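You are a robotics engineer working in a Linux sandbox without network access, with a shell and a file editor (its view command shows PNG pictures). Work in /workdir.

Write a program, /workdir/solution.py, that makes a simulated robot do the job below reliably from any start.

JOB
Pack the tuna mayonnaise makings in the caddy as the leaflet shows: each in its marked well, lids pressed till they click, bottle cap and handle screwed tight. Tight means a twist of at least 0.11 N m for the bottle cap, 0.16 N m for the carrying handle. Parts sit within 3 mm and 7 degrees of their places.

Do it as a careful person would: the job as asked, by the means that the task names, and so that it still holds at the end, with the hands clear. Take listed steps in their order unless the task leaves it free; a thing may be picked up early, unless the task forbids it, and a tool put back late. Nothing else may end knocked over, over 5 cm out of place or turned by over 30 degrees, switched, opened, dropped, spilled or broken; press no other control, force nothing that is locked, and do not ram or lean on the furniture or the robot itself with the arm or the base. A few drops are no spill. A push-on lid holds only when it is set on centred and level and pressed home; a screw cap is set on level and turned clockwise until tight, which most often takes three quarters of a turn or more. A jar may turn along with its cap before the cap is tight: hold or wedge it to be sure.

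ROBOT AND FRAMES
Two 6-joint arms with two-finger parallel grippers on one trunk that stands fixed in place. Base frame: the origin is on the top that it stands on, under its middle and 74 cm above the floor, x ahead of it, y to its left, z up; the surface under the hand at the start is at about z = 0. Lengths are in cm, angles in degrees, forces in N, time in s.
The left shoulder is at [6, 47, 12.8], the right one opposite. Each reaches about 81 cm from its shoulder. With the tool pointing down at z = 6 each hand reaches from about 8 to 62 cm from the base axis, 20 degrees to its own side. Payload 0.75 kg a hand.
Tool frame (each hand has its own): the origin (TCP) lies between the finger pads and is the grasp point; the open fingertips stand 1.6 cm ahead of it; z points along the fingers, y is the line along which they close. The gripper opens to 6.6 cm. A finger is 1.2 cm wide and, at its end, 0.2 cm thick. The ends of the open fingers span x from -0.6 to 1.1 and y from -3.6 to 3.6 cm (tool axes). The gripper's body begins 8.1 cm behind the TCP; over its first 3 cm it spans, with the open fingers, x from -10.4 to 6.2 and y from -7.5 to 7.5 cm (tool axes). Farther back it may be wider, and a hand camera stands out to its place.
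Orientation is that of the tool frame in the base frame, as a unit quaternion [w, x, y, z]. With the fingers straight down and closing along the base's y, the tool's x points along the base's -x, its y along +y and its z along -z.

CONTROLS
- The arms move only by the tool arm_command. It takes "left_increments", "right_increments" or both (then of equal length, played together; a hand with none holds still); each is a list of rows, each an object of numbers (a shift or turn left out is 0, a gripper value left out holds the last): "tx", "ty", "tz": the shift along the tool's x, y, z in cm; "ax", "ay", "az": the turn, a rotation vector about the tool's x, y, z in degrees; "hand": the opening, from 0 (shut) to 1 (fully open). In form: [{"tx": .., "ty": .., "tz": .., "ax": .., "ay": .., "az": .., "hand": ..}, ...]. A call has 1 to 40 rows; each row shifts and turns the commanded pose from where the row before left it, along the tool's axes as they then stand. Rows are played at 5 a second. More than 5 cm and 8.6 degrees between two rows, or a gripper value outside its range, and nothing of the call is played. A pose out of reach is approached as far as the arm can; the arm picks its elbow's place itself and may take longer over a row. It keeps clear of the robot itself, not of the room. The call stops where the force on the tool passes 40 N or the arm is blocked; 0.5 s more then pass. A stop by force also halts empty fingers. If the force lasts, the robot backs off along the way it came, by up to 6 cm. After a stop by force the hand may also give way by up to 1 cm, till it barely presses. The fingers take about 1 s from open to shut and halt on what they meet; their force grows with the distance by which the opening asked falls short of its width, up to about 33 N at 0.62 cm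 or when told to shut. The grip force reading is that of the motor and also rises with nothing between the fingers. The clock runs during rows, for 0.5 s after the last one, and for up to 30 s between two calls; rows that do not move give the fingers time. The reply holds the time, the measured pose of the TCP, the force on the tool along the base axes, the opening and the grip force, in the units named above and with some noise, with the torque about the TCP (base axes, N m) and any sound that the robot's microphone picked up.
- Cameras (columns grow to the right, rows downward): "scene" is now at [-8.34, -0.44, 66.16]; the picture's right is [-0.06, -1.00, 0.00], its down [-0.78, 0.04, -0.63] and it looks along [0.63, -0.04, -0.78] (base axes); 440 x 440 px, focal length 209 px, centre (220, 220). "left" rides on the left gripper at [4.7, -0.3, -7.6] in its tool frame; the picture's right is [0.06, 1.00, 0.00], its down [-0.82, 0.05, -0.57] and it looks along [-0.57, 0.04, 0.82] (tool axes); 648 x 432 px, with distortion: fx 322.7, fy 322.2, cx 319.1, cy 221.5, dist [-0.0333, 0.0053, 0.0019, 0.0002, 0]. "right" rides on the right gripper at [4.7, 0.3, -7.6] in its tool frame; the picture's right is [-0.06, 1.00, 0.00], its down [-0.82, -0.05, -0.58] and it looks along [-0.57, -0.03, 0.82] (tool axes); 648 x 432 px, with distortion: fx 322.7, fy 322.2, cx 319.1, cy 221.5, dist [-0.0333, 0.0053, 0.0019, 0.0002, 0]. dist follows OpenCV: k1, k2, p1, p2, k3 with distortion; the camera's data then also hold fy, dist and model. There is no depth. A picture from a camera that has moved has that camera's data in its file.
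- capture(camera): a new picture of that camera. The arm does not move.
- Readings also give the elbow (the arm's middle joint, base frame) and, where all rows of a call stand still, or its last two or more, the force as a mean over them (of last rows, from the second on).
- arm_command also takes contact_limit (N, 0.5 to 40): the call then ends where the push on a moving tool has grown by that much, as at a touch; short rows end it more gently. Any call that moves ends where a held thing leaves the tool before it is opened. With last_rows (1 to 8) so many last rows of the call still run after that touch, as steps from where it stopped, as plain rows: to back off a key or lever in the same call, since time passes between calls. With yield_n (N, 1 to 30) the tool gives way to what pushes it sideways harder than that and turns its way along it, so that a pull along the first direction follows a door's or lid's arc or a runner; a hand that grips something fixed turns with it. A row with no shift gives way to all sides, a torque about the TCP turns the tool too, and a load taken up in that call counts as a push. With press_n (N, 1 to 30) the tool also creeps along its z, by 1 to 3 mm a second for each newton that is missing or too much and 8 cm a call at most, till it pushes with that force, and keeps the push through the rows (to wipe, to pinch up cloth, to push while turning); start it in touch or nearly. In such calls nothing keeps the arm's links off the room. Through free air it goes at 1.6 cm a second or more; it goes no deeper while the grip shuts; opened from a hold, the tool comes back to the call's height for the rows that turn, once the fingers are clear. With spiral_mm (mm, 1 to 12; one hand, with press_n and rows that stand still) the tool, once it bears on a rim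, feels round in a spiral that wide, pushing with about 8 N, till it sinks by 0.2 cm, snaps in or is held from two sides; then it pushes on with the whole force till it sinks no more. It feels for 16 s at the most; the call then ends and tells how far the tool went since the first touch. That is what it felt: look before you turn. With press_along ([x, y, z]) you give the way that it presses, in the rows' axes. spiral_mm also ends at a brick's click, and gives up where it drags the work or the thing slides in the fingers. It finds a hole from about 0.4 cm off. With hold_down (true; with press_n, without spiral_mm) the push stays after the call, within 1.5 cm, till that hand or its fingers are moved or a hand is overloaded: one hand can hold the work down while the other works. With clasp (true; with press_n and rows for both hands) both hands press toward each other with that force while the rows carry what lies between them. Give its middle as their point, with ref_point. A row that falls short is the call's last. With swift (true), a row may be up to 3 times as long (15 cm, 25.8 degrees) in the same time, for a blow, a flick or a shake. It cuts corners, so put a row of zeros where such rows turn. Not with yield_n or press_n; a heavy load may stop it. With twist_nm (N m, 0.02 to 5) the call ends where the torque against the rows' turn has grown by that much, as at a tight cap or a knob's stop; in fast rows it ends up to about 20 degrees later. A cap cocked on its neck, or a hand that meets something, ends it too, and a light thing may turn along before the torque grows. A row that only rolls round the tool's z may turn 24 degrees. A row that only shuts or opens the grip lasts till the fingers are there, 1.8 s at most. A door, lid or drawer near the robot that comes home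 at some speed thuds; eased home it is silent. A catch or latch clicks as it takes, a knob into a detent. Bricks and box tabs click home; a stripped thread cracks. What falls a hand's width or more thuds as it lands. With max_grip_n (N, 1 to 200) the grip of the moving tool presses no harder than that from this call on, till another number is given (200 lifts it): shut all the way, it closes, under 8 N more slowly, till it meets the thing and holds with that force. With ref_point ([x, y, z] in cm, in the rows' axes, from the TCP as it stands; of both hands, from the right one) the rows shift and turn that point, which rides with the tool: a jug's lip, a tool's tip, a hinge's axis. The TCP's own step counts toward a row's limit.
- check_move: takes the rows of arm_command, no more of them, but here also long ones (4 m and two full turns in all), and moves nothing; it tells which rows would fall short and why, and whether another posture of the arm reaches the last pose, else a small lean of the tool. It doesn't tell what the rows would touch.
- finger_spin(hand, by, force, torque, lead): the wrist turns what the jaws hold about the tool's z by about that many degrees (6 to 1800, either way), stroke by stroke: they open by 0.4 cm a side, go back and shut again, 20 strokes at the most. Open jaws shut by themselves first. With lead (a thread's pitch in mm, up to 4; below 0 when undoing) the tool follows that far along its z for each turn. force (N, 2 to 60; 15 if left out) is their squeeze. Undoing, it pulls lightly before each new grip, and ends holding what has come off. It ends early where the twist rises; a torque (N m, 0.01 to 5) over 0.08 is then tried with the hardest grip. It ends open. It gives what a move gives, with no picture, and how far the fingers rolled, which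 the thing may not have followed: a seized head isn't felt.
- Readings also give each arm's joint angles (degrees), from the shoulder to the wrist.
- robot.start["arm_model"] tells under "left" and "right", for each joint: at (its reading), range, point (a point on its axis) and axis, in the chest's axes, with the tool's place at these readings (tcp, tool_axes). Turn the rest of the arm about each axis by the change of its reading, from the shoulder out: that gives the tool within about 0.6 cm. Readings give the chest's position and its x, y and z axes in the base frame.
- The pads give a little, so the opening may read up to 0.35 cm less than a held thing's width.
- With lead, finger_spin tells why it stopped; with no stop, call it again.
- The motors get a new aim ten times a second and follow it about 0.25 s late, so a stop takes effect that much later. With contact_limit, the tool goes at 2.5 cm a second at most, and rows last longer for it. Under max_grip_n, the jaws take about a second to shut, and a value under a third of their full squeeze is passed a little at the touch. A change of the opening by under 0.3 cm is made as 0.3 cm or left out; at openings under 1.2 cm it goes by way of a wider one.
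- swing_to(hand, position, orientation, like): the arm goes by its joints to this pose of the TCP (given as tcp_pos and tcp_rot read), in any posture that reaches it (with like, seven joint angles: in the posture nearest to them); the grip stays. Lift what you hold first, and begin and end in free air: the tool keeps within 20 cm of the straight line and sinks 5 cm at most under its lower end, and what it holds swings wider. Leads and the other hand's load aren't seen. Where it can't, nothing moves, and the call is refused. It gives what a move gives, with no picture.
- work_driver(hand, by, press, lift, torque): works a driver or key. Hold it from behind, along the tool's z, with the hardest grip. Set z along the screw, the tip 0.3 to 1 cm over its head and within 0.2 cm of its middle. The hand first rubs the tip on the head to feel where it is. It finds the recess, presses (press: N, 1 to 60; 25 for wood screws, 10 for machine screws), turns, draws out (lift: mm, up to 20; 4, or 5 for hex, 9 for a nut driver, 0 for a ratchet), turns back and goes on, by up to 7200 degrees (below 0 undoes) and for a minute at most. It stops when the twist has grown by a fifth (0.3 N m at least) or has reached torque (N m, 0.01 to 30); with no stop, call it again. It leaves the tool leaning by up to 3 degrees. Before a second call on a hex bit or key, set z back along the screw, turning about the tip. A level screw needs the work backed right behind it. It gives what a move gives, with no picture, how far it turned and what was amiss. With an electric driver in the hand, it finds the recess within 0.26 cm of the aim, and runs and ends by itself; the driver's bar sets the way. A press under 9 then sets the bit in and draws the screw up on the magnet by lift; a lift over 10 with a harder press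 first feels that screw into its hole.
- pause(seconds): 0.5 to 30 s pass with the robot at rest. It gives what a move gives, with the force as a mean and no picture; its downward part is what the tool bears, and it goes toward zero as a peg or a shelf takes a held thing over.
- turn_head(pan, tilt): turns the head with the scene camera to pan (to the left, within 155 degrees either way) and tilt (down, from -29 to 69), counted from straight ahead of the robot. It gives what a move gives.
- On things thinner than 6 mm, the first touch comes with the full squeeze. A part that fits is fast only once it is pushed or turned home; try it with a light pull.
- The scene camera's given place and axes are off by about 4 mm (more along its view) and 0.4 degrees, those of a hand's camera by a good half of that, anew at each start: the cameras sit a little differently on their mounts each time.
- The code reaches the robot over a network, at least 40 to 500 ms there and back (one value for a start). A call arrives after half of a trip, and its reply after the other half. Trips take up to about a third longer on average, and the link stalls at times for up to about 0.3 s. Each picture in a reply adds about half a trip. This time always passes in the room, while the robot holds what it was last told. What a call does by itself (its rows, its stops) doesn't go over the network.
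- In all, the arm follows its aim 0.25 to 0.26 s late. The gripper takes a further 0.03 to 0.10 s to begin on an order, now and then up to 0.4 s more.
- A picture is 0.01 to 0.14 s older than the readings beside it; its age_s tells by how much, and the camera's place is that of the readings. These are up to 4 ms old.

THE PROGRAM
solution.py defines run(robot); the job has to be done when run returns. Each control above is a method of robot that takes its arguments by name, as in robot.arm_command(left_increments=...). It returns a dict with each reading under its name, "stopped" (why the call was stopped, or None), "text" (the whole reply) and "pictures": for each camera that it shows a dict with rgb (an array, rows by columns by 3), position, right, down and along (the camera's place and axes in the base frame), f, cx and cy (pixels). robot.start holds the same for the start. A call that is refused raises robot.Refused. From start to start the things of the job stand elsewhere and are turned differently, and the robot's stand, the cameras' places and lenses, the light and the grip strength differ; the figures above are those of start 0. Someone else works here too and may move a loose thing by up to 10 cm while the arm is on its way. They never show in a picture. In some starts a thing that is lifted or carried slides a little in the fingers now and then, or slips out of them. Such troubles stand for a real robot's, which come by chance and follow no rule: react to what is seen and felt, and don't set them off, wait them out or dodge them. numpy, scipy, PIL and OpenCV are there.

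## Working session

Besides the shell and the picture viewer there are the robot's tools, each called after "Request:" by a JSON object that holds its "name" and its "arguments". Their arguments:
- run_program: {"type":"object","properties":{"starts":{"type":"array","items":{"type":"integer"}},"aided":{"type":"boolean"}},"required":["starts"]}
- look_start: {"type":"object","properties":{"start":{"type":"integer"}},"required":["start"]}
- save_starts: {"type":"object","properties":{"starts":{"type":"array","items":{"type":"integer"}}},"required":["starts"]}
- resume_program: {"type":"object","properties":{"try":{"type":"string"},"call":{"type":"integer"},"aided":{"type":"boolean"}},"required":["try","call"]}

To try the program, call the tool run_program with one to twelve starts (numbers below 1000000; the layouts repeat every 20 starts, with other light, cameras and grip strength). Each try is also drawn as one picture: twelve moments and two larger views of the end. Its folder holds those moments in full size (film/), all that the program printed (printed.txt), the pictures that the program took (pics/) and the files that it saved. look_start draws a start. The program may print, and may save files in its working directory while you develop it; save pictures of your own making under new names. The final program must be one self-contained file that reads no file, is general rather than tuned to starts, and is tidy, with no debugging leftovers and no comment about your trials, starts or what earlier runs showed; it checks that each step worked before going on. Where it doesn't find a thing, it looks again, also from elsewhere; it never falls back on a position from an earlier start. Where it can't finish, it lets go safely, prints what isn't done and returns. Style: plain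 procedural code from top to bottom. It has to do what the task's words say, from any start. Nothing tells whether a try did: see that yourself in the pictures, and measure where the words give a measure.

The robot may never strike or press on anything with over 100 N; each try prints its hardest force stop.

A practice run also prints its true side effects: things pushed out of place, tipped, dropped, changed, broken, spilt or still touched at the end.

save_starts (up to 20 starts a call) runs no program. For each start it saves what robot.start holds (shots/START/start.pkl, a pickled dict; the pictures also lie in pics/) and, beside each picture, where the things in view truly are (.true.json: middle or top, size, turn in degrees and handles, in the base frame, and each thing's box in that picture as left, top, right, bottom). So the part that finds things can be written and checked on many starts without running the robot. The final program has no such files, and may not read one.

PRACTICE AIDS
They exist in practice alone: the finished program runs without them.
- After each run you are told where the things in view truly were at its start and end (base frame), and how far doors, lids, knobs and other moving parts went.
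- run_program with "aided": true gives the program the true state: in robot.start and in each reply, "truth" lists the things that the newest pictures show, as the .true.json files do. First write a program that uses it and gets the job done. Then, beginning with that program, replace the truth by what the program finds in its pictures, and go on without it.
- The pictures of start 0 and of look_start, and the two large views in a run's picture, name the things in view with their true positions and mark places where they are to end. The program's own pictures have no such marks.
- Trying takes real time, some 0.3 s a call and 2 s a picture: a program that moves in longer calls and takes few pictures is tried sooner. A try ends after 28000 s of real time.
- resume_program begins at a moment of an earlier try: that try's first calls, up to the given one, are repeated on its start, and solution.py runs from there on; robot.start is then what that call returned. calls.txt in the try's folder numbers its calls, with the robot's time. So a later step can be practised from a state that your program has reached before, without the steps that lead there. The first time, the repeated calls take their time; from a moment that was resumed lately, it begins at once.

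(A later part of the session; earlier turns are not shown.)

```bash
cd /workdir && cat src/50_edges.py src/52_parts.py src/55_travel.py src/60_calibrate.py
```

```text
# ---------------------------------------------------------------- fitting outlines to pictures
# An outline is an array with a row for each edge point: its place, the edge's direction, the
# direction to the edge's outer side, and the weights of brightness and the two colour features
# that make the inner side score higher than the outer (all zero: any change of colour will do).

ANY = (0.0, 0.0, 0.0)
BRIGHT = (1.5, 0.0, 0.0)


def edge_rows(points, along, outward, contrast):
    return np.hstack([np.broadcast_to(np.asarray(part, float), np.shape(points))
                      for part in (points, along, outward, contrast)])


def circle(radius, z, contrast, middle=(0.0, 0.0), count=48):
    angles = np.linspace(0, 2 * np.pi, count, endpoint=False)
    radial = np.c_[np.cos(angles), np.sin(angles), np.zeros(count)]
    return edge_rows(np.r_[middle, z] + radius * radial, np.cross([0, 0, 1], radial), radial, contrast)


def segment(start, end, outward, contrast, spacing=0.35):
    start, end = np.asarray(start, float), np.asarray(end, float)
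    count = max(2, int(np.linalg.norm(end - start) / spacing))
    points = start + ((np.arange(count) + 0.5) / count)[:, None] * (end - start)
    return edge_rows(points, unit(end - start), outward, contrast)


def rectangle(half, z, contrast, middle=(0.0, 0.0), spacing=0.35):
    sides = []
    for outward in np.array([[1, 0, 0], [0, 1, 0], [-1, 0, 0], [0, -1, 0]]):
        mid = np.r_[middle, z] + outward * np.r_[half, 0]
        run_on = 0.88 * np.cross([0, 0, 1], outward) * np.r_[half, 0]
        sides.append(segment(mid - run_on, mid + run_on, outward, contrast, spacing))
    return np.vstack(sides)


def tint_contrast(tint, ground=0.0):
    difference = np.asarray(tint) - ground
    return np.r_[0.0, difference / (difference @ difference)]


def edge_pixels(view, pose, outline):
    """Pixels of the outline's points, and the unit normals to their outer side."""
    pixels = project(view, apply(pose, outline[:, :3]))
    along = project(view, apply(pose, outline[:, :3] + 0.01 * outline[:, 3:6])) - pixels
    outward = project(view, apply(pose, outline[:, :3] + 0.01 * outline[:, 6:9])) - pixels
    normals = unit(np.c_[along[:, 1], -along[:, 0]])
    return pixels, normals * np.where((normals * outward).sum(1) < 0, -1, 1)[:, None]


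def step_strength(steps, contrast):
    """How well changes of the colour features, inner less outer, answer to the expected ones."""
    unsigned = np.linalg.norm(steps * [1.5, 2.5, 2.5], axis=-1)
    return np.where(np.abs(contrast).sum(-1) > 0, (steps * contrast).sum(-1), unsigned)


def trace(view, pose, outline, reach):
    """Seeks each point's edge across the outline: its pixel and normal, if found and if in sight."""
    pixels, normals = edge_pixels(view, pose, outline)
    across = np.arange(-reach - 3, reach + 3.01, 0.5)
    track = pixels[:, None] + across[:, None] * normals[:, None]
    free = ndimage.binary_erosion(sample(view['free'], track) > 0.99, np.ones((1, 9)))
    slope = -2 * ndimage.gaussian_filter1d(sample(view['colour'], track), 2, axis=1, order=1, mode='nearest')
    strength = step_strength(slope, outline[:, None, 9:]) * free
    best = (np.minimum(strength, 0.3) * (1 - 0.6 * (across / (reach + 3)) ** 2) + 0.05 * strength).argmax(1)
    rows = np.arange(len(outline))
    change = np.linalg.norm(ndimage.gaussian_filter1d(sample(view['image'], track), 1.5, axis=1, order=1,
                                                      mode='nearest'), axis=2)
    near = np.clip(best[:, None] + np.arange(-3, 4), 1, len(across) - 2)
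    peak = near[rows, change[rows[:, None], near].argmax(1)]
    before, top, after = (change[rows, peak + k] for k in (-1, 0, 1))
    sharp = (top >= before) & (top >= after)
    refined = across[peak] + 0.25 * np.clip((before - after) / np.minimum(before - 2 * top + after, -1e-6), -2, 2)
    place = np.where(sharp, refined, across[best])
    found = strength[rows, best] > np.where(sharp, 0.035, np.where(outline[:, 10:].any(1), 0.15, np.inf))
    return pixels + place[:, None] * normals, normals, found, free[:, len(across) // 2]


def fit(views, pose, outline_for, spread, reaches=(8, 4, 3), about=None):
    """Moves a pose until its outline lies on the pictures' edges.

    spread tells how far the pose may be off along and about its own axes, or those of the frame
    about. The result holds the pose, the count of visible points, how many and what share of them
    agree, and the covariance of the move."""
    about = pose if about is None else about
    inside = inv(about) @ pose
    spread = np.maximum(np.asarray(spread, float), 1e-3)
    step, agree, visible, covariance = np.zeros(6), 0, 0, np.diag(spread ** 2)
    for reach in reaches:
        marks, visible, now = [], 0, about @ motion(step) @ inside
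        for view in views:
            outline = outline_for(view, now)
            if len(outline):
                pixels, normals, found, in_sight = trace(view, now, outline, reach)
                found &= in_sight
                marks.append((view, outline[found, :3], pixels[found], normals[found]))
                visible += in_sight.sum()

        def misses(trial):
            moved = about @ motion(trial) @ inside
            return np.concatenate([np.zeros(0)] + [((project(seen, apply(moved, points)) - at) * across).sum(1)
                                                   for seen, points, at, across in marks])

        for _ in range(5):
            miss = misses(step)
            slopes = np.array([misses(step + nudge) - miss for nudge in 1e-3 * np.eye(6)]).T / 1e-3
            weights = 1 / (1 + (miss / (0.22 * reach)) ** 2) ** 1.5 / 2.0
            covariance = inv(slopes.T @ (slopes * weights[:, None]) + np.diag(spread ** -2.0))
            step = step - covariance @ (slopes.T @ (weights * miss) + step / spread ** 2)
        agree = int((np.abs(misses(step)) < 1.2).sum())
    return {'pose': about @ motion(step) @ inside, 'agree': agree, 'visible': visible,
            'share': agree / max(visible, 1), 'covariance': covariance}


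def scan(view, pose, outline, shifts, gap=3.0):
    """Scores the outline at the pose moved by each of these shifts in the base frame."""
    _, normals = edge_pixels(view, pose, outline)
    pixels = project(view, apply(pose, outline[:, :3]) + shifts[:, None])
    inner, outer = pixels - gap * normals, pixels + gap * normals
    free = (sample(view['free'], inner) > 0.99) & (sample(view['free'], outer) > 0.99)
    strength = step_strength(sample(view['colour'], inner) - sample(view['colour'], outer), outline[:, 9:])
    return (np.clip(strength, -0.7, 0.7) * free).mean(1) / 0.7


def level_shifts(reach, spacing):
    steps = np.arange(-reach, reach + 1e-6, spacing)
    return np.array([(x, y, 0.0) for x in steps for y in steps])
# ---------------------------------------------------------------- the parts' outlines

def solid_outline(solid, eye, rim, crease=None, ends=(True, True), spacing=0.3):
    """The silhouette of a solid seen from the eye, and the crease round the end that faces it."""
    low, high = solid[3:]
    points, normals = perimeter(solid, spacing)
    facing = ((eye - points) * normals).sum(1) > 0
    up = np.array([0.0, 0.0, 1.0])
    rows = []
    for z, outward, seen, wanted in ((low, -up, eye[2] < low, ends[0]), (high, up, eye[2] > high, ends[1])):
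        along = np.cross(up, normals)
        if wanted:
            rows.append(edge_rows(points + z * up, along, normals + outward, rim)[facing != seen])
        if wanted and seen and crease is not None:
            rows.append(edge_rows(points + z * up, along, normals - outward, crease)[facing])
    points, normals = perimeter(solid, 0.05)
    facing = ((eye - points) * normals).sum(1) > 0
    for k in np.flatnonzero(facing != np.roll(facing, 1)):
        rows.append(segment(points[k] + low * up, points[k] + high * up, normals[k], rim, spacing))
    return np.vstack([np.zeros((0, 12))] + rows)


def lemon_outline(eye):
    """The lemons on the faces of the bottle that are turned to the eye."""
    angles = np.linspace(0, 2 * np.pi, 28, endpoint=False)
    angles = angles[np.abs(np.sin(angles)) > 0.3]
    cos, sin, zero = np.cos(angles), np.sin(angles), 0 * angles
    middle = np.array([SHAPES['bottle'][0][0], 0.0, LEMON[0]])
    face = edge_rows(middle + np.c_[zero, LEMON[1] * cos, LEMON[2] * sin], np.c_[zero, -LEMON[1] * sin, LEMON[2] * cos],
                     np.c_[zero, cos, sin], tint_contrast(TINTS['bottle']))
    rows = [np.zeros((0, 12))]
    for quarter in (turn('z', angle)[:3, :3] for angle in range(0, 360, 90)):
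        if unit(eye - quarter @ middle) @ quarter[:, 0] > 0.2:
            rows.append(np.hstack([face[:, k:k + 3] @ quarter.T for k in (0, 3, 6)] + [face[:, 9:]]))
    return np.vstack(rows)


def part_outline(name, eye):
    """The edges that a part shows to an eye at this place in the part's frame."""
    kind = THINGS[name]['kind']
    shape = SHAPES[kind]
    coloured = tint_contrast(TINTS[name]) if name in TINTS else ANY
    if kind == 'pot':
        mouth = circle(POT_MOUTH, shape[0][4], ANY, count=44)
        mouth = mouth[(mouth[:, 6:9] @ unit(eye * (1, 1, 0)) > -0.3) & (eye[2] > shape[0][4])]
        return np.vstack([solid_outline(shape[0], eye, coloured), mouth])
    if kind == 'lid':
        radius, z = (LID_WINDOW, shape[0][4]) if eye[2] > 0 else (LID_MOUTH, 0.0)
        return np.vstack([solid_outline(shape[0], eye, ANY, BRIGHT), circle(radius, z, np.negative(BRIGHT), count=36)])
    if kind == 'cap':
        return solid_outline(shape[0], eye, coloured, spacing=0.2)
    if kind == 'bottle':
        shoulder = circle(SHOULDER, shape[0][4] + 0.05, np.negative(BRIGHT), count=32)
        shoulder = shoulder[(shoulder[:, 6:9] @ unit(eye * (1, 1, 0)) > -0.3) & (unit(eye - shoulder[:, :3])[:, 2] > 0.5)]
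        return np.vstack([solid_outline(shape[0], eye, ANY), lemon_outline(eye), shoulder,
                          solid_outline(shape[2], eye, ANY, ANY, ends=(False, True), spacing=0.2)])
    points, normals = perimeter(shape[0], 0.15)
    collar = edge_rows(points + (0, 0, shape[0][4]), np.cross((0, 0, 1), normals), (0, 0, -1), coloured)
    return np.vstack([solid_outline(shape[0], eye, ANY, ends=(True, False), spacing=0.2),
                      collar[(unit(eye - collar[:, :3]) * normals).sum(1) > 0.3],
                      solid_outline(shape[1], eye, coloured, ends=(False, False)),
                      solid_outline(shape[3], eye, coloured, ends=(False, True), spacing=0.2)])


def visible_outline(view, name, pose):
    """The part's edges that nothing hides, less those that have a well of their own colour behind them."""
    outline = part_outline(name, apply(inv(pose), view['camera'][:3, 3]))
    points = apply(pose, outline[:, :3])
    keep = in_sight_of(view, points, (name, pose))
    if name in WELLS:
        behind = apply(inv(STATE['caddy']), on_level(view, project(view, points), CADDY_TOP))
        keep &= (np.linalg.norm(behind[:, :2] - WELLS[name], axis=1) > WELL_RING + 0.25) | ~outline[:, 9:].any(1)
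    return outline[keep]


def fit_part(name, views, pose, spread, reaches=(8, 4, 3), about=None):
    return fit(views, pose, lambda view, trial: visible_outline(view, name, trial), spread, reaches, about)


def is_reversed(view, name):
    """Whether a part shows a smooth end where it should be hollow, or the other way round."""
    kind = THINGS[name]['kind']
    hollow_top, stretch, uneven = HOLLOWS[kind]
    eye = apply(inv(pose_of(name)), view['camera'][:3, 3])
    top = eye[2] > HEIGHT[kind] / 2
    end = np.array([0, 0, HEIGHT[kind] - 0.07 if top else 0.05])
    spokes = [end + stretch[:, None] * turn('z', angle)[:3, 0] for angle in range(0, 360, 10)]
    brightness = sample(view['colour'], project(view, apply(pose_of(name), spokes)))[..., 0]
    fine, coarse = (ndimage.gaussian_filter1d(brightness, blur, mode='nearest') for blur in (1, 2))
    hollow = np.median(np.abs(fine - coarse).max(1)) > uneven
    return unit(eye - end)[2] * (1 if top else -1) > 0.25 and hollow != (top == hollow_top)


def confirm(name, views, pose, rivals, spread, about):
    """Fits the part where it should be, unless the pictures speak clearly for one of the rival poses."""
    result = fit_part(name, views, pose, 0.3 * np.array(spread), (5, 3, 3), about)

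    def merit(trial):
        moved, turned = np.linalg.norm(step_of(inv(about) @ trial['pose'] @ inv(pose) @ about).reshape(2, 3), axis=1)
        doubt = (trial is not result) * (2 + 0.3 * turned + result['agree'] * (0.05 + 0.25 * moved + 0.02 * turned))
        return trial['agree'] * (1.5 - 0.5 / max(trial['share'], 0.4)) - doubt

    trials = [fit_part(name, views, start, spread, (14, 8, 4, 3), about)
              for start in [pose] + rivals if result['share'] < 0.85]
    STATE['last'] = max([result] + trials, key=merit)
    return max([result] + trials, key=merit)
# ---------------------------------------------------------------- travelling

def within_reach(hand, pose):
    """The pose, shifted, leant and spun as far as the arm's length, its elbow and its wrist ask for."""
    for _ in range(100):
        q, inward = inverse(hand, pose) - ARMS[hand]['offsets'], unit(ARMS[hand]['shoulder'][:2] - pose[:2, 3])
        if q[2] < JOINT_LOW[2] + 4:
            pose = shift(*(0.25 * inward)) @ pose
        elif elbow_room(hand, q) < 0.2:
            pose = shift(0.25 * (q[1] < 0), 0.25 * SIDE[hand] * (q[1] >= 0)) @ pose
        elif q[4] > JOINT_HIGH[4] - 2:
            pose = shift(*pose[:3, 3]) @ motion([0, 0, 0, -inward[1], inward[0], 0]) @ shift(*-pose[:3, 3]) @ pose
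        elif abs(q[5]) > JOINT_HIGH[5] - 2:
            pose = pose @ turn('z', -2 * SIDE[hand] * np.sign(q[5]))
        else:
            break
    return pose


def raised(hand, pose, height):
    return within_reach(hand, shift(z=height) @ pose)


def gap_along(hand, poses):
    """How near the hand and its load come to anything at these poses."""
    arm, points = ARMS[hand], hand_points(opening(hand))
    if arm['held']:
        points = np.vstack([points, apply(arm['grip'], skin(THINGS[arm['held']]['kind']))])
    return room(np.array([apply(pose, points) for pose in poses]), solids((hand, arm['held'])))


def arc(hand, start, end):
    """Poses along the way on which all joints turn evenly."""
    first, last = inverse(hand, start), inverse(hand, end)
    return [forward(hand, q) for q in np.linspace(first, last, 2 + int(np.abs(last - first).max() / 3))[1:]]


def route(hand, start, goal):
    """The lowest way up, across and down to the goal that is clear; None if there is none."""
    stride = 2.2 if ARMS[hand]['held'] else 3.2
    ends = min(gap_along(hand, [start, goal]), 0.6) - 0.3
    lowest, best = max(start[2, 3], goal[2, 3]), (0.4, None)
    for level in np.arange(lowest, max(lowest + 1, 38), 1.5):
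        up, over = (raised(hand, pose, level - pose[2, 3]) for pose in (start, goal))
        rise, across, descent = ([within_reach(hand, pose) for pose in line(hand, a, b, step)]
                                 for a, b, step in ((start, up, 1.5), (up, over, stride), (over, goal, 1.5)))
        joints = np.array([inverse(hand, pose) for pose in [up] + across])
        if np.abs(np.diff(joints, axis=0)).max() > 40 or min(joint_room(hand, pose) for pose in across) < 0:
            across = arc(hand, up, over)
        gap = gap_along(hand, across)
        if (gap > best[0] and gap_along(hand, rise + descent) > ends
                and min(joint_room(hand, pose) for pose in (over, goal)) > 0):
            best = (gap, sum((leg + leg[-1:] * (len(leg) > 1) for leg in (rise, across, descent)), []))
        if best[0] > 2.0:
            break
    return best[1]


def in_plane(hand, place, lean):
    """The tool pose at this place that leans straight away from its shoulder."""
    return shift(*place) @ pointing_down(heading(place - ARMS[hand]['shoulder']), lean)


def swing(hand, goal):
    """Pitches the hand to a pose in its arm's plane, which leads safely through a straight wrist."""
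    now = tool_pose(hand)
    start = in_plane(hand, now[:3, 3], 180 - tilt(now))
    for lift in (shift(z=height) for height in (0, 3, 6, 10, 15)):
        poses = line(hand, start, lift @ start) + line(hand, lift @ start, lift @ goal)
        if gap_along(hand, poses[1:]) > 0.5:
            return follow(hand, poses)
    raise Setback(f'the {hand} hand has no room to turn')


def parking_pose(hand):
    return shift(30, -42 * SIDE[hand], 25) @ pointing_down(0)


def detour(hand, start, goal):
    """A way on which the hand does its turning in the open, out at its own side; None if there is none."""
    aside = [forward(hand, np.r_[20.0, inverse(hand, pose)[1:]]) for pose in (start, goal)]
    stations = [start, *(raised(hand, pose, max(18 - pose[2, 3], 0)) for pose in aside), goal]
    legs = [route(hand, first, second) for first, second in zip(stations, stations[1:])]
    return None if None in legs else sum(legs, [])


def travel(hand, goal, required=True):
    """Takes the hand to the goal over whatever stands between, and tells if it could."""
    poses = route(hand, tool_pose(hand), goal) or detour(hand, tool_pose(hand), goal)
    if poses is None and required:
        raise Setback(f'the {hand} hand has no clear way')
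    if poses is not None:
        follow(hand, poses)
    return poses is not None


def park(hand):
    """Takes the hand out of the other's way."""
    place = parking_pose(hand)
    if np.linalg.norm(tool_pose(hand)[:3, 3] - place[:3, 3]) > 3:
        travel(hand, place)


def approach(hand, pose):
    """Travels to a hand's breadth short of this pose, unless the hand is about there."""
    short = within_reach(hand, pose @ shift(z=-5.5))
    if not alike(tool_pose(hand), short):
        if not ARMS[other(hand)]['held']:
            park(other(hand))
        travel(hand, short)
# ---------------------------------------------------------------- finding the caddy and calibrating

def well_outline(count=48):
    return np.vstack([circle(WELL_RING, 0.0, tint_contrast(WELL_TINTS[name], WOOD), place, count)
                      for name, place in WELLS.items()])


def caddy_outline(view, _):
    outline = np.vstack([well_outline(), rectangle(CADDY_HALF, 0.0, (1.2, 0, 0), spacing=0.7),
                         rectangle([BOTTLE_WELL_HALF] * 2, 0.065, (0.0, -1.3, 2.2), BOTTLE_WELL)])
    return outline[in_sight_of(view, apply(STATE['caddy'], outline[:, :3]))]


def locate_caddy():
    """Finds the caddy roughly with the scene camera."""
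    for attempt in range(3):
        if attempt:
            call('turn_head', pan=25.0 * (-1) ** attempt, tilt=50.0)
        view = photograph('scene')
        shifts, best = level_shifts(24, 0.8), (0.0, None)
        for yaw in range(-180, 180, 8):
            pose = shift(34, 0, CADDY_TOP) @ turn('z', yaw)
            scores = scan(view, pose, well_outline(8), shifts, gap=2.0)
            if scores.max() > best[0]:
                best = (scores.max(), shift(*shifts[scores.argmax()]) @ pose)
        if best[0] > 0.4:
            pose = fit([view], best[1], lambda *_: well_outline(24), (1, 1, 0, 0, 0, 6), (3, 2))['pose']
            return STATE.update(caddy=pose, table=pose @ shift(z=-CADDY_TOP))
    raise Setback('the caddy was not found')


def sight_caddy(view, reach):
    """The caddy's pose as this picture shows it, sought within reach of where it is expected."""
    pose, shifts, best = STATE['caddy'], level_shifts(reach, 0.3), (-1.0, None)
    for yaw in ((-4, 0, 4) if reach > 1 else (0,)):
        scores = scan(view, pose @ turn('z', yaw), well_outline(24), shifts, gap=5.0)
        if scores.max() > best[0]:
            best = (scores.max(), shift(*shifts[scores.argmax()]) @ pose @ turn('z', yaw))
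    result = fit([view], best[1], caddy_outline, (2, 2, 2, 5, 5, 5), (14, 8, 5, 3, 3))
    return result if result['share'] > 0.75 and result['agree'] > 130 else None


def solve_calibration(sightings):
    """Joint offsets, camera mounts and the caddy's pose that explain all sightings of the caddy."""
    start = STATE['caddy']
    spread = np.r_[[1.0, 1.0, 1.0, 3.0, 2.0, 3.0, 0.3, 0.3, 0.3, 0.3, 0.3, 0.3] * 2, 2.0, 2.0, 5.0]

    def caddy_at(values):
        return start @ motion([values[24], values[25], 0, 0, 0, values[26]])

    def misses(values):
        parts = [values / spread]
        for view, in_camera, weights in sightings:
            own = values[:12] if view['hand'] == 'left' else values[12:24]
            camera = corrected(view['hand'], view['joints'], view['reported'], own[:6]) @ motion(own[6:])
            parts.append(weights @ step_of(inv(camera @ in_camera) @ caddy_at(values)))
        return np.concatenate(parts)

    values = least_squares(misses, np.zeros(27), loss='soft_l1', f_scale=3.0, max_nfev=25).x
    for hand, own in (('left', values[:12]), ('right', values[12:24])):
        ARMS[hand].update(offsets=own[:6], mount=own[6:])
    STATE.update(caddy=caddy_at(values), table=caddy_at(values) @ shift(z=-CADDY_TOP))


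def viewpoint(target, distance, yaw, lean=0.0, slant=0.0):
    """A tool pose from which the camera sees the target in the open part of its picture."""
    pose = pointing_down(yaw, lean) @ turn('x', slant)
    return shift(*target) @ pose @ shift(-4.7 + 0.33 * distance, 0, 7.6 - 0.94 * distance)


def calibrate():
    """Shows each hand the caddy from several sides and learns how its readings are off."""
    sightings = []
    for hand, side in SIDE.items():
        count = 0
        for distance, yaw, lean, slant in ((26, 20, 5, 0), (22, -55, 0, 12), (18, -10, 18, -8), (20, 45, 28, 0),
                                           (18, 110, 12, 8), (22, 150, -5, -14), (17, 60, -6, 0), (27, 70, 16, 6),
                                           (24, 0, 12, 0), (24, 90, 20, 0), (20, 35, 10, 0)):
            pose = viewpoint(STATE['caddy'][:3, 3], distance, side * yaw, lean, side * slant)
            if count >= 8 or not travel(hand, within_reach(hand, pose), required=False):
                continue
            view = photograph(hand)
            result = sight_caddy(view, 0.9) if count >= 2 else None
            result = result or sight_caddy(view, 4.0)
            if result:
                floor = np.diag([0.03, 0.03, 0.03, 0.07, 0.07, 0.07]) ** 2
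                weights = np.linalg.cholesky(inv(0.1 * result['covariance'] + floor)).T
                sightings.append((view, inv(view['camera']) @ result['pose'], weights))
                solve_calibration(sightings)
                count += 1
        if count < 5:
            raise Setback(f'the {hand} hand could not be calibrated on the caddy')
        park(hand)
```

```bash
cd /workdir && cat src/65_seek.py src/67_tumbled.py src/70_plan.py src/72_look.py
```

```text
# ---------------------------------------------------------------- finding the parts

def paint(colour, tint):
    """How much these colour features look like the tint, from 0 to 1."""
    size = np.linalg.norm(tint, axis=-1)
    red, blue = np.transpose(unit(np.asarray(tint)))
    along, across = colour[..., 1] * red + colour[..., 2] * blue, colour[..., 2] * red - colour[..., 1] * blue
    return np.clip(along / size / 0.25 - 1, 0, 1) * np.exp(-0.5 * (across / (0.07 + 0.25 * np.abs(along))) ** 2)


def colour_match(view, name, pose):
    """How well the colours just inside the part's edges are those that it should have there."""
    outline = visible_outline(view, name, pose)
    pixels, normals = edge_pixels(view, pose, outline)
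    distance = np.linalg.norm(pose[:3, 3] - view['camera'][:3, 3])
    inside = pixels - max(1.5, 35 / distance) * normals
    free = sample(view['free'], inside) > 0.99
    colour, contrast = sample(view['colour'], inside)[free], outline[free, 9:]
    tinted, plain = np.abs(contrast[:, 1:]).sum(1) > 0, np.abs(contrast).sum(1) == 0
    tints = contrast[tinted, 1:] / (contrast[tinted, 1:] ** 2).sum(1)[:, None]
    matches = [paint(colour[tinted], tints)]
    if THINGS[name]['kind'] != 'pot' and (name != 'handle' or tilt(pose) > 45):
        matches.append(np.exp(-0.5 * (np.linalg.norm(colour[plain, 1:], axis=1) / 0.2) ** 2))
    return min([match.mean() for match in matches if len(match) > 4], default=1.0)


def spots(view, name):
    """Where the picture may show the part's mark: pixels with their strengths."""
    kind, cell = THINGS[name]['kind'], 0.3
    height, blur, inner, outer, least = MARKS[kind]
    if kind in ('lid', 'handle'):
        layer = view['colour'] @ (BRIGHT if kind == 'lid' else tint_contrast(TINTS[name]))
    else:
        layer = paint(view['colour'], TINTS[name])
    x, y = np.mgrid[-6:68:cell, -62:62:cell]
    grid = np.dstack([x, y, 0 * x + BOARD_TOP + height])
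    pixels = project(view, grid)
    weight, total = (cv2.GaussianBlur(sample(np.float32(values * view['free']), pixels), (0, 0), blur / cell)
                     for values in (1, layer))
    near = np.linalg.norm(grid - view['camera'][:3, 3], axis=2) < 50
    mean = np.where((weight > 0.6) & near, total / np.maximum(weight, 0.6), np.nan)
    ways = [turn('z', angle)[:2, 0] / cell for angle in range(0, 360, 45)]
    steps = [np.roll(mean, np.round(inner * way).astype(int), (0, 1))
             - np.roll(mean, np.round(outer * way).astype(int), (0, 1)) for way in ways]
    strength = np.sort(np.nan_to_num(steps), axis=0)[2:5].mean(0)
    peaks = (strength == ndimage.maximum_filter(strength, 9)) & (strength > least)
    return list(zip(strength[peaks], pixels[peaks]))


def resting_poses(name):
    """The ways in which a part may rest at the origin, each with the place of its mark on it."""
    kind = THINGS[name]['kind']
    if kind == 'bottle':
        lemon = (-SHAPES[kind][0][0], 0, LEMON[0])
        return [(pose, lemon) for yaw in range(0, 360, 15) for pose in (turn('z', yaw), lying_pose(kind, (0, 0, 0), yaw))]
    mark = (0, 0, GRIP_HEIGHT[kind] if kind == 'handle' else MARKS[kind][0])
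    directions = {'handle': range(0, 360, 8), 'pot': range(0, 360, 20), 'cap': range(0, 180, 20)}.get(kind, ())
    poses = [(np.eye(4), mark)] + [(lying_pose(kind, (0, 0, 0), direction), mark) for direction in directions]
    return poses + ([(upturned(kind), (0, 0, 0))] if kind == 'lid' and THINGS[name]['fallen'] else [])


def ground_heights(point, margin):
    """The heights of the surfaces that lie under this point or within the margin of it."""
    on_caddy = (np.abs(apply(inv(STATE['caddy']), point)[:2]) - CADDY_HALF).max()
    on_board = (np.abs(apply(inv(STATE['table']), point)[:2] - BOARD_MIDDLE) - BOARD_HALF).max()
    surfaces = ((CADDY_TOP, on_caddy < margin), (BOARD_TOP, on_board < margin and on_caddy > -margin),
                (0.0, on_board > -margin))
    return [height for height, there in surfaces if there]


def leaning(pose):
    """The pose of a lid on the table, propped up on the board where it reaches over its edge."""
    place, radius = apply(inv(STATE['table']), pose[:3, 3])[:2] - BOARD_MIDDLE, SHAPES['lid'][0][0]
    beyond = np.abs(place) - BOARD_HALF
    if beyond.max() > radius:
        return pose
    rise = BOARD_TOP / (radius + max(beyond.max(), 0.2))
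    outward = heading(STATE['table'][:2, :2] @ (np.sign(place) * (beyond == beyond.max())))
    return pose @ shift(z=radius * rise) @ turn('z', outward) @ turn('y', np.degrees(np.arcsin(rise)))


def is_taken(view, name, pose):
    """Whether the picture shows another known part in the direction of this pose."""
    eye = view['camera'][:3, 3]
    ray = unit(middle_of(THINGS[name]['kind'], pose) - eye)
    others = [middle_of(thing['kind'], pose_of(known)) for known, thing in THINGS.items()
              if known != name and pose_of(known) is not None]
    return any(np.linalg.norm(np.cross(middle - eye, ray)) < 1.8 for middle in others)


def guesses(view, name, pixel):
    """Poses that would put the part's mark at this pixel without running into anything known."""
    kind, world, found = THINGS[name]['kind'], solids((name, 'table', 'board', 'wall', 'peg', 'stud', *SIDE)), []
    for pose, mark in resting_poses(name):
        at = apply(pose, mark)
        for ground in (0.0, BOARD_TOP, CADDY_TOP):
            point = on_level(view, pixel, ground + at[2])[0]
            guess = shift(*(point - at)) @ pose
            sight = point + np.linspace(0, 0.6, 14)[:, None] * (view['camera'][:3, 3] - point)
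            facing = kind != 'bottle' or unit(view['camera'][:3, 3] - point) @ pose[:3, 0] < -0.2
            if (facing and ground in ground_heights(middle_of(kind, guess), 1.0) and room(sight, world) > -0.2
                    and room(apply(guess, [(0, 0, 1), (0, 0, HEIGHT[kind])]), world) > 0):
                found.append(leaning(guess) if kind == 'lid' and not ground and tilt(guess) < 45 else guess)
    return [guess for guess in found if not is_taken(view, name, guess)]


def likelihood(name, pose):
    return 0.8 if THINGS[name]['kind'] in HOLLOWS and tilt(pose) > 45 and not THINGS[name]['fallen'] else 1.0


def judge(view, name, pose, slack=1.0):
    """Fits the part near this pose and rates from 0 to 1 how well the picture bears it out."""
    kind = THINGS[name]['kind']
    lean = 8.0 if kind == 'lid' else slack * (2.0 if tilt(pose) > 3 else 0.5)
    spread = (0.6, 0.6, min(0.25 * slack, 0.8), lean, lean, 5.0 * (kind == 'bottle' or tilt(pose) > 45))
    result = fit_part(name, [view], pose, spread, (9, 5, 3), shift(*middle_of(kind, pose)))
    pose = result['pose']
    whole = len(part_outline(name, apply(inv(pose), view['camera'][:3, 3])))
    result['edges'] = min(result['share'], 1.6 * result['agree'] / whole)
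    result['rating'] = result['edges'] * min(1.0, colour_match(view, name, pose) / 0.55) * likelihood(name, pose)
    floor = min(ground_heights(middle_of(kind, pose), 3.0) + [BOARD_TOP]) - 0.1
    result['pose'] = shift(z=max(floor - apply(pose, skin(kind))[:, 2].min(), 0.0)) @ pose
    result['sight'] = middle_of(kind, pose) - view['camera'][:3, 3]
    return result


def best_match(view, name, poses, reach):
    """The best fit of the part within reach of any of these poses."""
    shifts, ranked = level_shifts(reach, 0.25), []
    for pose in poses:
        outline = part_outline(name, apply(inv(pose), view['camera'][:3, 3]))
        distance = np.linalg.norm(pose[:3, 3] - view['camera'][:3, 3])
        scores = scan(view, pose, outline[::2], shifts, gap=max(2.0, 70 / distance))
        ranked.append((scores.max() * likelihood(name, pose), shift(*shifts[scores.argmax()]) @ pose))
    ranked.sort(key=lambda entry: -entry[0])
    results = [judge(view, name, pose) for score, pose in ranked[:4] if score > max(0.08, 0.7 * ranked[0][0])]
    return max(results, key=rating, default=None)


def rating(result):
    return result['rating'] if result else 0.0


def identify(name, views):
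    """The fit of the part that these pictures bear out best; None if they show nothing like it."""
    candidates = [(strength, view, pixel) for view in views for strength, pixel in spots(view, name)]
    on_peg = [STATE['table'] @ shift(*PEG, BOARD_TOP)] * (name == 'handle')
    best, tried = max((best_match(view, name, on_peg, 0.5) for view in views), key=rating, default=None), 0
    for _, view, pixel in sorted(candidates, key=lambda candidate: -candidate[0]):
        poses = guesses(view, name, pixel)
        tried += bool(poses)
        result = best_match(view, name, poses, 2.0 if THINGS[name]['kind'] == 'pot' else 1.0)
        if rating(result) > rating(best) and not is_taken(view, name, result['pose']):
            best = result
        if rating(best) > 0.78 - 0.004 * tried or tried > 60:
            break
    return best


def cross_check(name, result, views):
    """The fit along this one's line of sight, on its own level or the next, that all the pictures agree on best."""
    kind, slope = THINGS[name]['kind'], result['sight'] / result['sight'][2]
    twins = [shift(*(rise * slope)) @ result['pose'] for rise in (0.0, -BOARD_TOP, BOARD_TOP)]
    lean = 5.0 if kind == 'lid' else 2.0 if tilt(result['pose']) > 3 else 0.5
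    spread = (0.3, 0.3, 0.3, lean, lean, 2.0 * (kind == 'bottle' or tilt(result['pose']) > 45))
    fits = [fit_part(name, views, twin, spread, (6, 4, 3), shift(*middle_of(kind, twin))) for twin in twins]
    return max(fits, key=lambda trial: trial['agree'] + 10 * (trial is fits[0]))
# ---------------------------------------------------------------- finding a part that has tumbled

def likeness(view, name):
    """How much each pixel looks like the part; where its like or the fingers are known to be, it is left open."""
    group = next((group for group in LOOKALIKES if THINGS[name]['kind'] in group or name in group), ())
    if 'lid' in group:
        bright = np.clip(view['colour'][..., 0] - np.percentile(view['colour'][..., 0], 90) + 1.3, 0, 0.5) / 0.5
        layer = bright * np.exp(-0.5 * (np.linalg.norm(view['colour'][..., 1:], axis=2) / 0.15) ** 2)
        behind = apply(inv(STATE['table']), on_level(view, np.indices(layer.shape)[::-1].reshape(2, -1).T, BOARD_TOP))
        on_board = (np.abs(behind[:, :2] - BOARD_MIDDLE) < BOARD_HALF - 0.3).all(1).reshape(layer.shape)
        layer = np.where(on_board, layer, np.minimum(layer, 0.3))
    else:
        layer = paint(view['colour'], TINTS[name])
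    shapes = [apply(pose_of(known), skin(thing['kind'])) for known, thing in THINGS.items()
              if (known in group or thing['kind'] in group) and pose_of(known) is not None]
    shapes += [apply(STATE['caddy'], circle(WELL_RING, 0, ANY, WELLS[known])[:, :3]) for known in {name, *group} & set(WELLS)]
    layer = np.float32(np.where(view['free'] > 0, layer, 0.4))
    for points in shapes:
        covered = cv2.fillConvexPoly(np.zeros_like(layer), cv2.convexHull(np.int32(project(view, points))), 1)
        layer = np.minimum(layer, 1 - 0.6 * covered)
    return layer


def lumps(name, views, near):
    """The places round this one where most pictures show something like the part, the likeliest first."""
    cell = 0.5
    grid = np.moveaxis(np.mgrid[-16:16:cell, -16:16:cell, 0:14:cell], 0, -1) + near * (1, 1, 0)
    votes = np.prod([0.4 + sample(likeness(view, name) - 0.3, project(view, grid)) for view in views], axis=0)
    empty = distances(grid.reshape(-1, 3), solids((name, 'caddy', *SIDE))).min(0) > 0
    votes = votes ** (2 / len(views)) * empty.reshape(votes.shape)
    size = LUMP[THINGS[name]['kind']] / cell
    strength = ndimage.gaussian_filter(votes, size) - ndimage.gaussian_filter(votes, 2.2 * size)
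    peaks = (strength == ndimage.maximum_filter(strength, 7)) & (strength > 0.3 * strength.max())
    return grid[peaks][np.argsort(-strength[peaks])]


def all_turns(kind):
    """Evenly spread ways in which a part may be turned about the middle of its thick end."""
    step = {'handle': 10, 'bottle': 18}.get(kind, 20)
    middle = shift(z=-(GRIP_HEIGHT[kind] if kind == 'handle' else HEIGHT[kind] / 2))
    return [turn('z', direction) @ turn('y', slope) @ turn('z', spin) @ middle for slope in range(0, 181, step)
            for direction in np.linspace(0, 360, int(360 * np.sin(np.radians(slope)) / step) + 1, endpoint=False)
            for spin in ((0, 30, 60) if kind == 'bottle' else (0,))]


def tumbled_fits(name, views, place):
    """Fits of the part to these pictures, however it is turned, near this place."""
    kind, ranked = THINGS[name]['kind'], []
    shifts = np.mgrid[-1.2:1.3:0.4, -1.2:1.3:0.4, -1.8:1.9:0.6].reshape(3, -1).T
    for pose in (shift(*place) @ way for way in all_turns(kind)):
        outlines = [visible_outline(view, name, pose)[::3] for view in views]
        scores = sum((len(outline) * scan(view, pose, outline, shifts, 4.0)
                      for view, outline in zip(views, outlines) if len(outline)), np.zeros(len(shifts)))
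        ranked.append((scores.max(), shift(*shifts[scores.argmax()]) @ pose))
    ranked.sort(key=lambda entry: -entry[0])
    spread = (0.6, 0.6, 0.6, 10.0, 10.0, 10.0 * (kind == 'bottle'))
    return [fit_part(name, views, pose, spread, (10, 7, 4, 3), pose @ shift(z=HEIGHT[kind] / 2)) for _, pose in ranked[:8]]


def consensus(name, pose, views):
    """Rates from 0 to 1 how well the pictures, each with some play for its camera, bear this pose out."""
    middle = middle_of(THINGS[name]['kind'], pose)
    fits = [fit_part(name, [view], pose, (0.12, 0.12, 0.12, 0, 0, 0), (5, 3), shift(*middle)) for view in views]
    share = sum(result['agree'] for result in fits) / max(sum(result['visible'] for result in fits), 40 * len(views))
    colour = np.median([colour_match(view, name, result['pose']) for view, result in zip(views, fits)])
    vacant = room(middle, solids((name, 'caddy', *SIDE))) > -0.3
    return vacant * share * min(1.0, colour / 0.55) * likelihood(name, pose)


def locate(name, views, near):
    """The part's pose near this place, at rest in the usual way or any other; None if the pictures do not show it."""
    resting, best, most = identify(name, views), None, 0.52
    trials = [cross_check(name, resting, views)] if resting else []
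    for place in [None, *lumps(name, views, near)[:4]]:
        for trial in trials if place is None else tumbled_fits(name, views, place):
            score = consensus(name, trial['pose'], views) + 0.03 * (place is None)
            if score > most:
                best, most = trial['pose'], score
        if most > 0.77:
            break
    return best
# ---------------------------------------------------------------- choosing hand and grip

def width_of(name, grip):
    """How wide the part is where this grip, the part's pose in the tool frame, pinches it."""
    shape = SHAPES[THINGS[name]['kind']]
    height = apply(inv(grip), PINCH)[2]
    return 2 * next((solid for solid in shape if height < solid[4]), shape[-1])[0]


def open_width(name, grip):
    return min(width_of(name, grip) + 1.8, FULL_OPENING)


def turns_of(name):
    """The turns about its axis that leave a part as it was."""
    return [turn('z', angle) for angle in range(0, 360, 90 if name == 'bottle' else 10)]


def grips_of(name, leans):
    """Grips that lean this far from the part's axis, each with its cost."""
    kind, grips = THINGS[name]['kind'], []
    for lean in leans:
        quarters, on_axis = round(abs(lean) / 90), name in THREADS and lean == 0
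        heights = ([GRIP_HEIGHT[kind]], SIDE_GRIP_HEIGHTS[kind], [HEIGHT[kind] - GRIP_HEIGHT[kind]])[quarters]
        for rank, height in enumerate(heights):
            pose = shift(z=height) @ pointing_down(0, lean) @ shift(*-PINCH) @ shift(PAD_X * on_axis, 0, 0.3 * (quarters == 1))
            grips.append((inv(pose), abs(abs(lean) - 90 * quarters) / 25 + 0.2 * rank))
    return grips


def passing_room(name, grip):
    """How well the right hand clears the left one if it takes over a part that this holds in this grip."""
    top = grips_of(name, [0])[0][0]
    points = apply(inv(top), hand_points(open_width(name, top)))
    left = as_world(hand_solids('left', inv(grip), width_of(name, grip)))
    gaps = [room(apply(spin, points), left) for spin in turns_of(name)]
    return np.percentile(gaps, 95) if grip[0, 2] < -0.55 else -np.inf


def passing_grips(name, leans):
    """Those grips with these leans from which the right hand can take the part over."""
    grips = [(grip, cost, passing_room(name, grip)) for grip, cost in grips_of(name, leans)]
    return [(grip, cost + 1.5 * max(0.7 - gap, 0.0)) for grip, cost, gap in grips if gap > -0.2]


def ease(hand, pose, points, worlds):
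    """How comfortable a pose and the way down to it are; minus infinity if they are out of the question."""
    if pose[2, 2] > -0.7:
        return -np.inf
    joints = min(joint_room(hand, pose) - 5, joint_room(hand, shift(z=2.5) @ pose))
    if joints < 0:
        return -np.inf
    way = [raised(hand, pose, height) for height in (0, 1, 2, 3.5, 5, 7)] + [pose @ shift(z=-back) for back in (2, 4, 6)]
    swept = np.array([apply(station, points) for station in way])
    ground, beside = room(swept[0], worlds[0]), room(swept, worlds[1])
    if ground < -0.3 or beside < -0.3:
        return -np.inf
    q = inverse(hand, pose)
    return (min(joints / 12, 1) + np.interp(beside, (-0.3, 0.05, 0.5, 1.5), (-4.0, 0.4, 1.5, 2.5)) + min(ground / 0.2, 1)
            - abs(q[3]) / 60 - abs(q[5]) / 400 - max(45 - q[2], 0) / 30 - max(32 - q[4], 0) / 10)


def best_pose(hand, name, grip, place, without=()):
    """The easiest tool pose that holds the part at this place, and its ease."""
    over_caddy = (np.abs(apply(inv(STATE['caddy']), place[:3, 3])[:2]) < CADDY_HALF).all()
    ground = ('table', 'board', 'caddy') if over_caddy else ('table', 'board')
    everything = set(solids()[0])
    idle = [side for side in SIDE if side == hand or side != holder(name)]
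    worlds = solids(everything - set(ground)), solids((name, *idle, *ground, *without))
    points, best = hand_points(open_width(name, grip)), (None, -np.inf)
    for spin in turns_of(name):
        pose = place @ spin @ inv(grip)
        score = ease(hand, pose, points, worlds) - 1.5 * sum(alike(pose, old) for old in STATE['shunned'])
        if score > best[1]:
            best = (pose, score)
    return best


def plan(name, pose, grips, goals=((None, 0.0),), hands=SIDE):
    """The best hand, grip and goal for carrying a part from this pose; None if no hand can do it.

    A goal is a place with the names of what the part is to touch there; each comes with its cost."""
    best = (-np.inf, None)
    for hand in hands:
        for grip, cost in grips:
            score = best_pose(hand, name, grip, pose)[1] - cost
            for goal, extra in goals if score + 4.5 > best[0] else ():
                total = score - extra + (best_pose(hand, name, grip, *goal)[1] if goal else 4.5)
                if total > best[0]:
                    best = (total, {'hand': hand, 'grip': grip, 'goal': goal, 'ease': total})
    return best[1]


def comfort(choice):
    return choice['ease'] if choice else -np.inf
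# ---------------------------------------------------------------- looking

def outlooks(table):
    """The hands and poses for a table of places to look at, each with its place."""
    for hand, side in SIDE.items():
        for (x, y), yaw, lean in table:
            target = apply(STATE['table'], (x, -side * y, BOARD_TOP))
            yield hand, within_reach(hand, viewpoint(target, 30, -side * yaw, lean)), target


def look_from(hand, pose):
    """The picture from this pose in a list; an empty list if the hand cannot go there."""
    park(other(hand))
    if not ARMS[hand]['held'] and opening(hand) < FULL_OPENING - 0.3:
        set_opening(hand, FULL_OPENING)
    return [photograph(hand)] if travel(hand, pose, required=False) else []


def survey():
    """Looks over the whole table and notes where the parts are."""
    views = [view for hand, pose, _ in outlooks(SURVEY) for view in look_from(hand, pose)]
    for name in THINGS:
        result = identify(name, views) if pose_of(name) is None else None
        if rating(result) > CONVINCING:
            set_pose(name, cross_check(name, result, views)['pose'])


def look_round(place):
    """Pictures of a place from up to four sides."""
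    target = np.r_[place[:2], min(place[2], 5.0)]
    poses = [(hand, viewpoint(target, 28, heading(target - ARMS[hand]['shoulder']) + swerve, 10))
             for hand in sorted(SIDE, key=lambda hand: SIDE[hand] * place[1]) for swerve in (-45, 45)]
    return [view for hand, pose in poses for view in look_from(hand, within_reach(hand, pose))]


def search_near(name, near):
    """The part's pose if it is found round this place, else None."""
    views = look_round(near * (1, 1, 0) + (0, 0, 3))
    return locate(name, views, near) if views else None


def search_afar(name, near):
    """Looks over the table from one place after another, the nearest first, and follows up what may be the part."""
    stations, best, views, followed = list(outlooks(SECOND_LOOKS + SURVEY)), None, [], []
    if near is not None:
        stations.sort(key=lambda station: np.linalg.norm(station[2] - near))
    for hand, pose, _ in stations:
        fresh = look_from(hand, pose)
        views += fresh
        result = identify(name, fresh)
        best = max(best, result, key=rating)
        if len(views) > 1 and rating(best) > 0.7:
            break
        place = middle_of(THINGS[name]['kind'], result['pose']) if rating(result) > 0.48 else None
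        if place is not None and all(np.linalg.norm(place - old) > 6 for old in followed):
            followed.append(place)
            found = search_near(name, place)
            if found is not None:
                return found
    return cross_check(name, best, views)['pose'] if rating(best) > CONVINCING else None


def search(name):
    """Finds a part again, beginning where it was last seen."""
    near = THINGS[name]['last seen']
    pose = None if near is None else search_near(name, near)
    pose = search_afar(name, near) if pose is None else pose
    if pose is None:
        raise Setback(f'the {name} was not found')
    set_pose(name, pose)


def lose(name, fallen=True):
    THINGS[name].update({'last seen': middle_of(THINGS[name]['kind'], pose_of(name)), 'pose': None, 'packed': False})
    THINGS[name]['fallen'] |= fallen


def look_at(view, name):
    """Corrects a loose part's pose by a close picture of where it should be."""
    before = pose_of(name)
    result = max(judge(view, name, before), best_match(view, name, [before], 1.25), key=rating)
    if rating(result) < 0.5:
        result = max(result, judge(view, name, result['pose'], 12.0), key=rating)
    STATE['last'] = result
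    unmoved = np.linalg.norm((result['pose'] - before)[:3, 3]) < 0.3
    if rating(result) > (0.33 if unmoved else 0.4) or result['edges'] > 0.48:
        return set_pose(name, result['pose'])
    lose(name, fallen=False)
    raise Setback(f'the {name} is not where it was')


def resight_caddy(view):
    """Brings the caddy's pose up to date, as far as the picture shows the caddy."""
    level = shift(*STATE['caddy'][:2, 3], CADDY_TOP) @ turn('z', heading(STATE['caddy'][:3, 0]))
    result = fit([view], level, caddy_outline, (0.4, 0.4, 0.15, 0.1, 0.1, 0.7), (12, 6, 3))
    STATE['last'] = result
    if result['visible'] >= 10 and result['share'] < 0.4:
        STATE['caddy in doubt'] = True
        raise Setback('the caddy is not where it was')
    if result['visible'] >= 10:
        STATE['caddy'] = result['pose']


def refind_caddy():
    """Seeks the caddy all round the place where it was."""
    for hand, yaw in (('right', 20), ('left', -20), ('right', 70), ('left', -70)):
        for view in look_from(hand, within_reach(hand, viewpoint(STATE['caddy'][:3, 3], 30, yaw, 8))):
            start, shifts = STATE['caddy'], level_shifts(12, 0.5)
            poses = [start @ turn('z', angle) for angle in range(-40, 41, 4)]
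            scores = np.array([scan(view, pose, well_outline(16), shifts, gap=4.0) for pose in poses])
            k, j = np.unravel_index(scores.argmax(), scores.shape)
            STATE['caddy'] = shift(*shifts[j]) @ poses[k]
            for _ in range(2):
                result = fit([view], STATE['caddy'], caddy_outline, (1, 1, 0.1, 0.1, 0.1, 4), (10, 5, 3))
                STATE['caddy'] = result['pose']
            if result['share'] > 0.6 and result['agree'] > 80:
                STATE['caddy in doubt'] = False
                return
            STATE['caddy'] = start
    raise Setback('the caddy was not found again')
```

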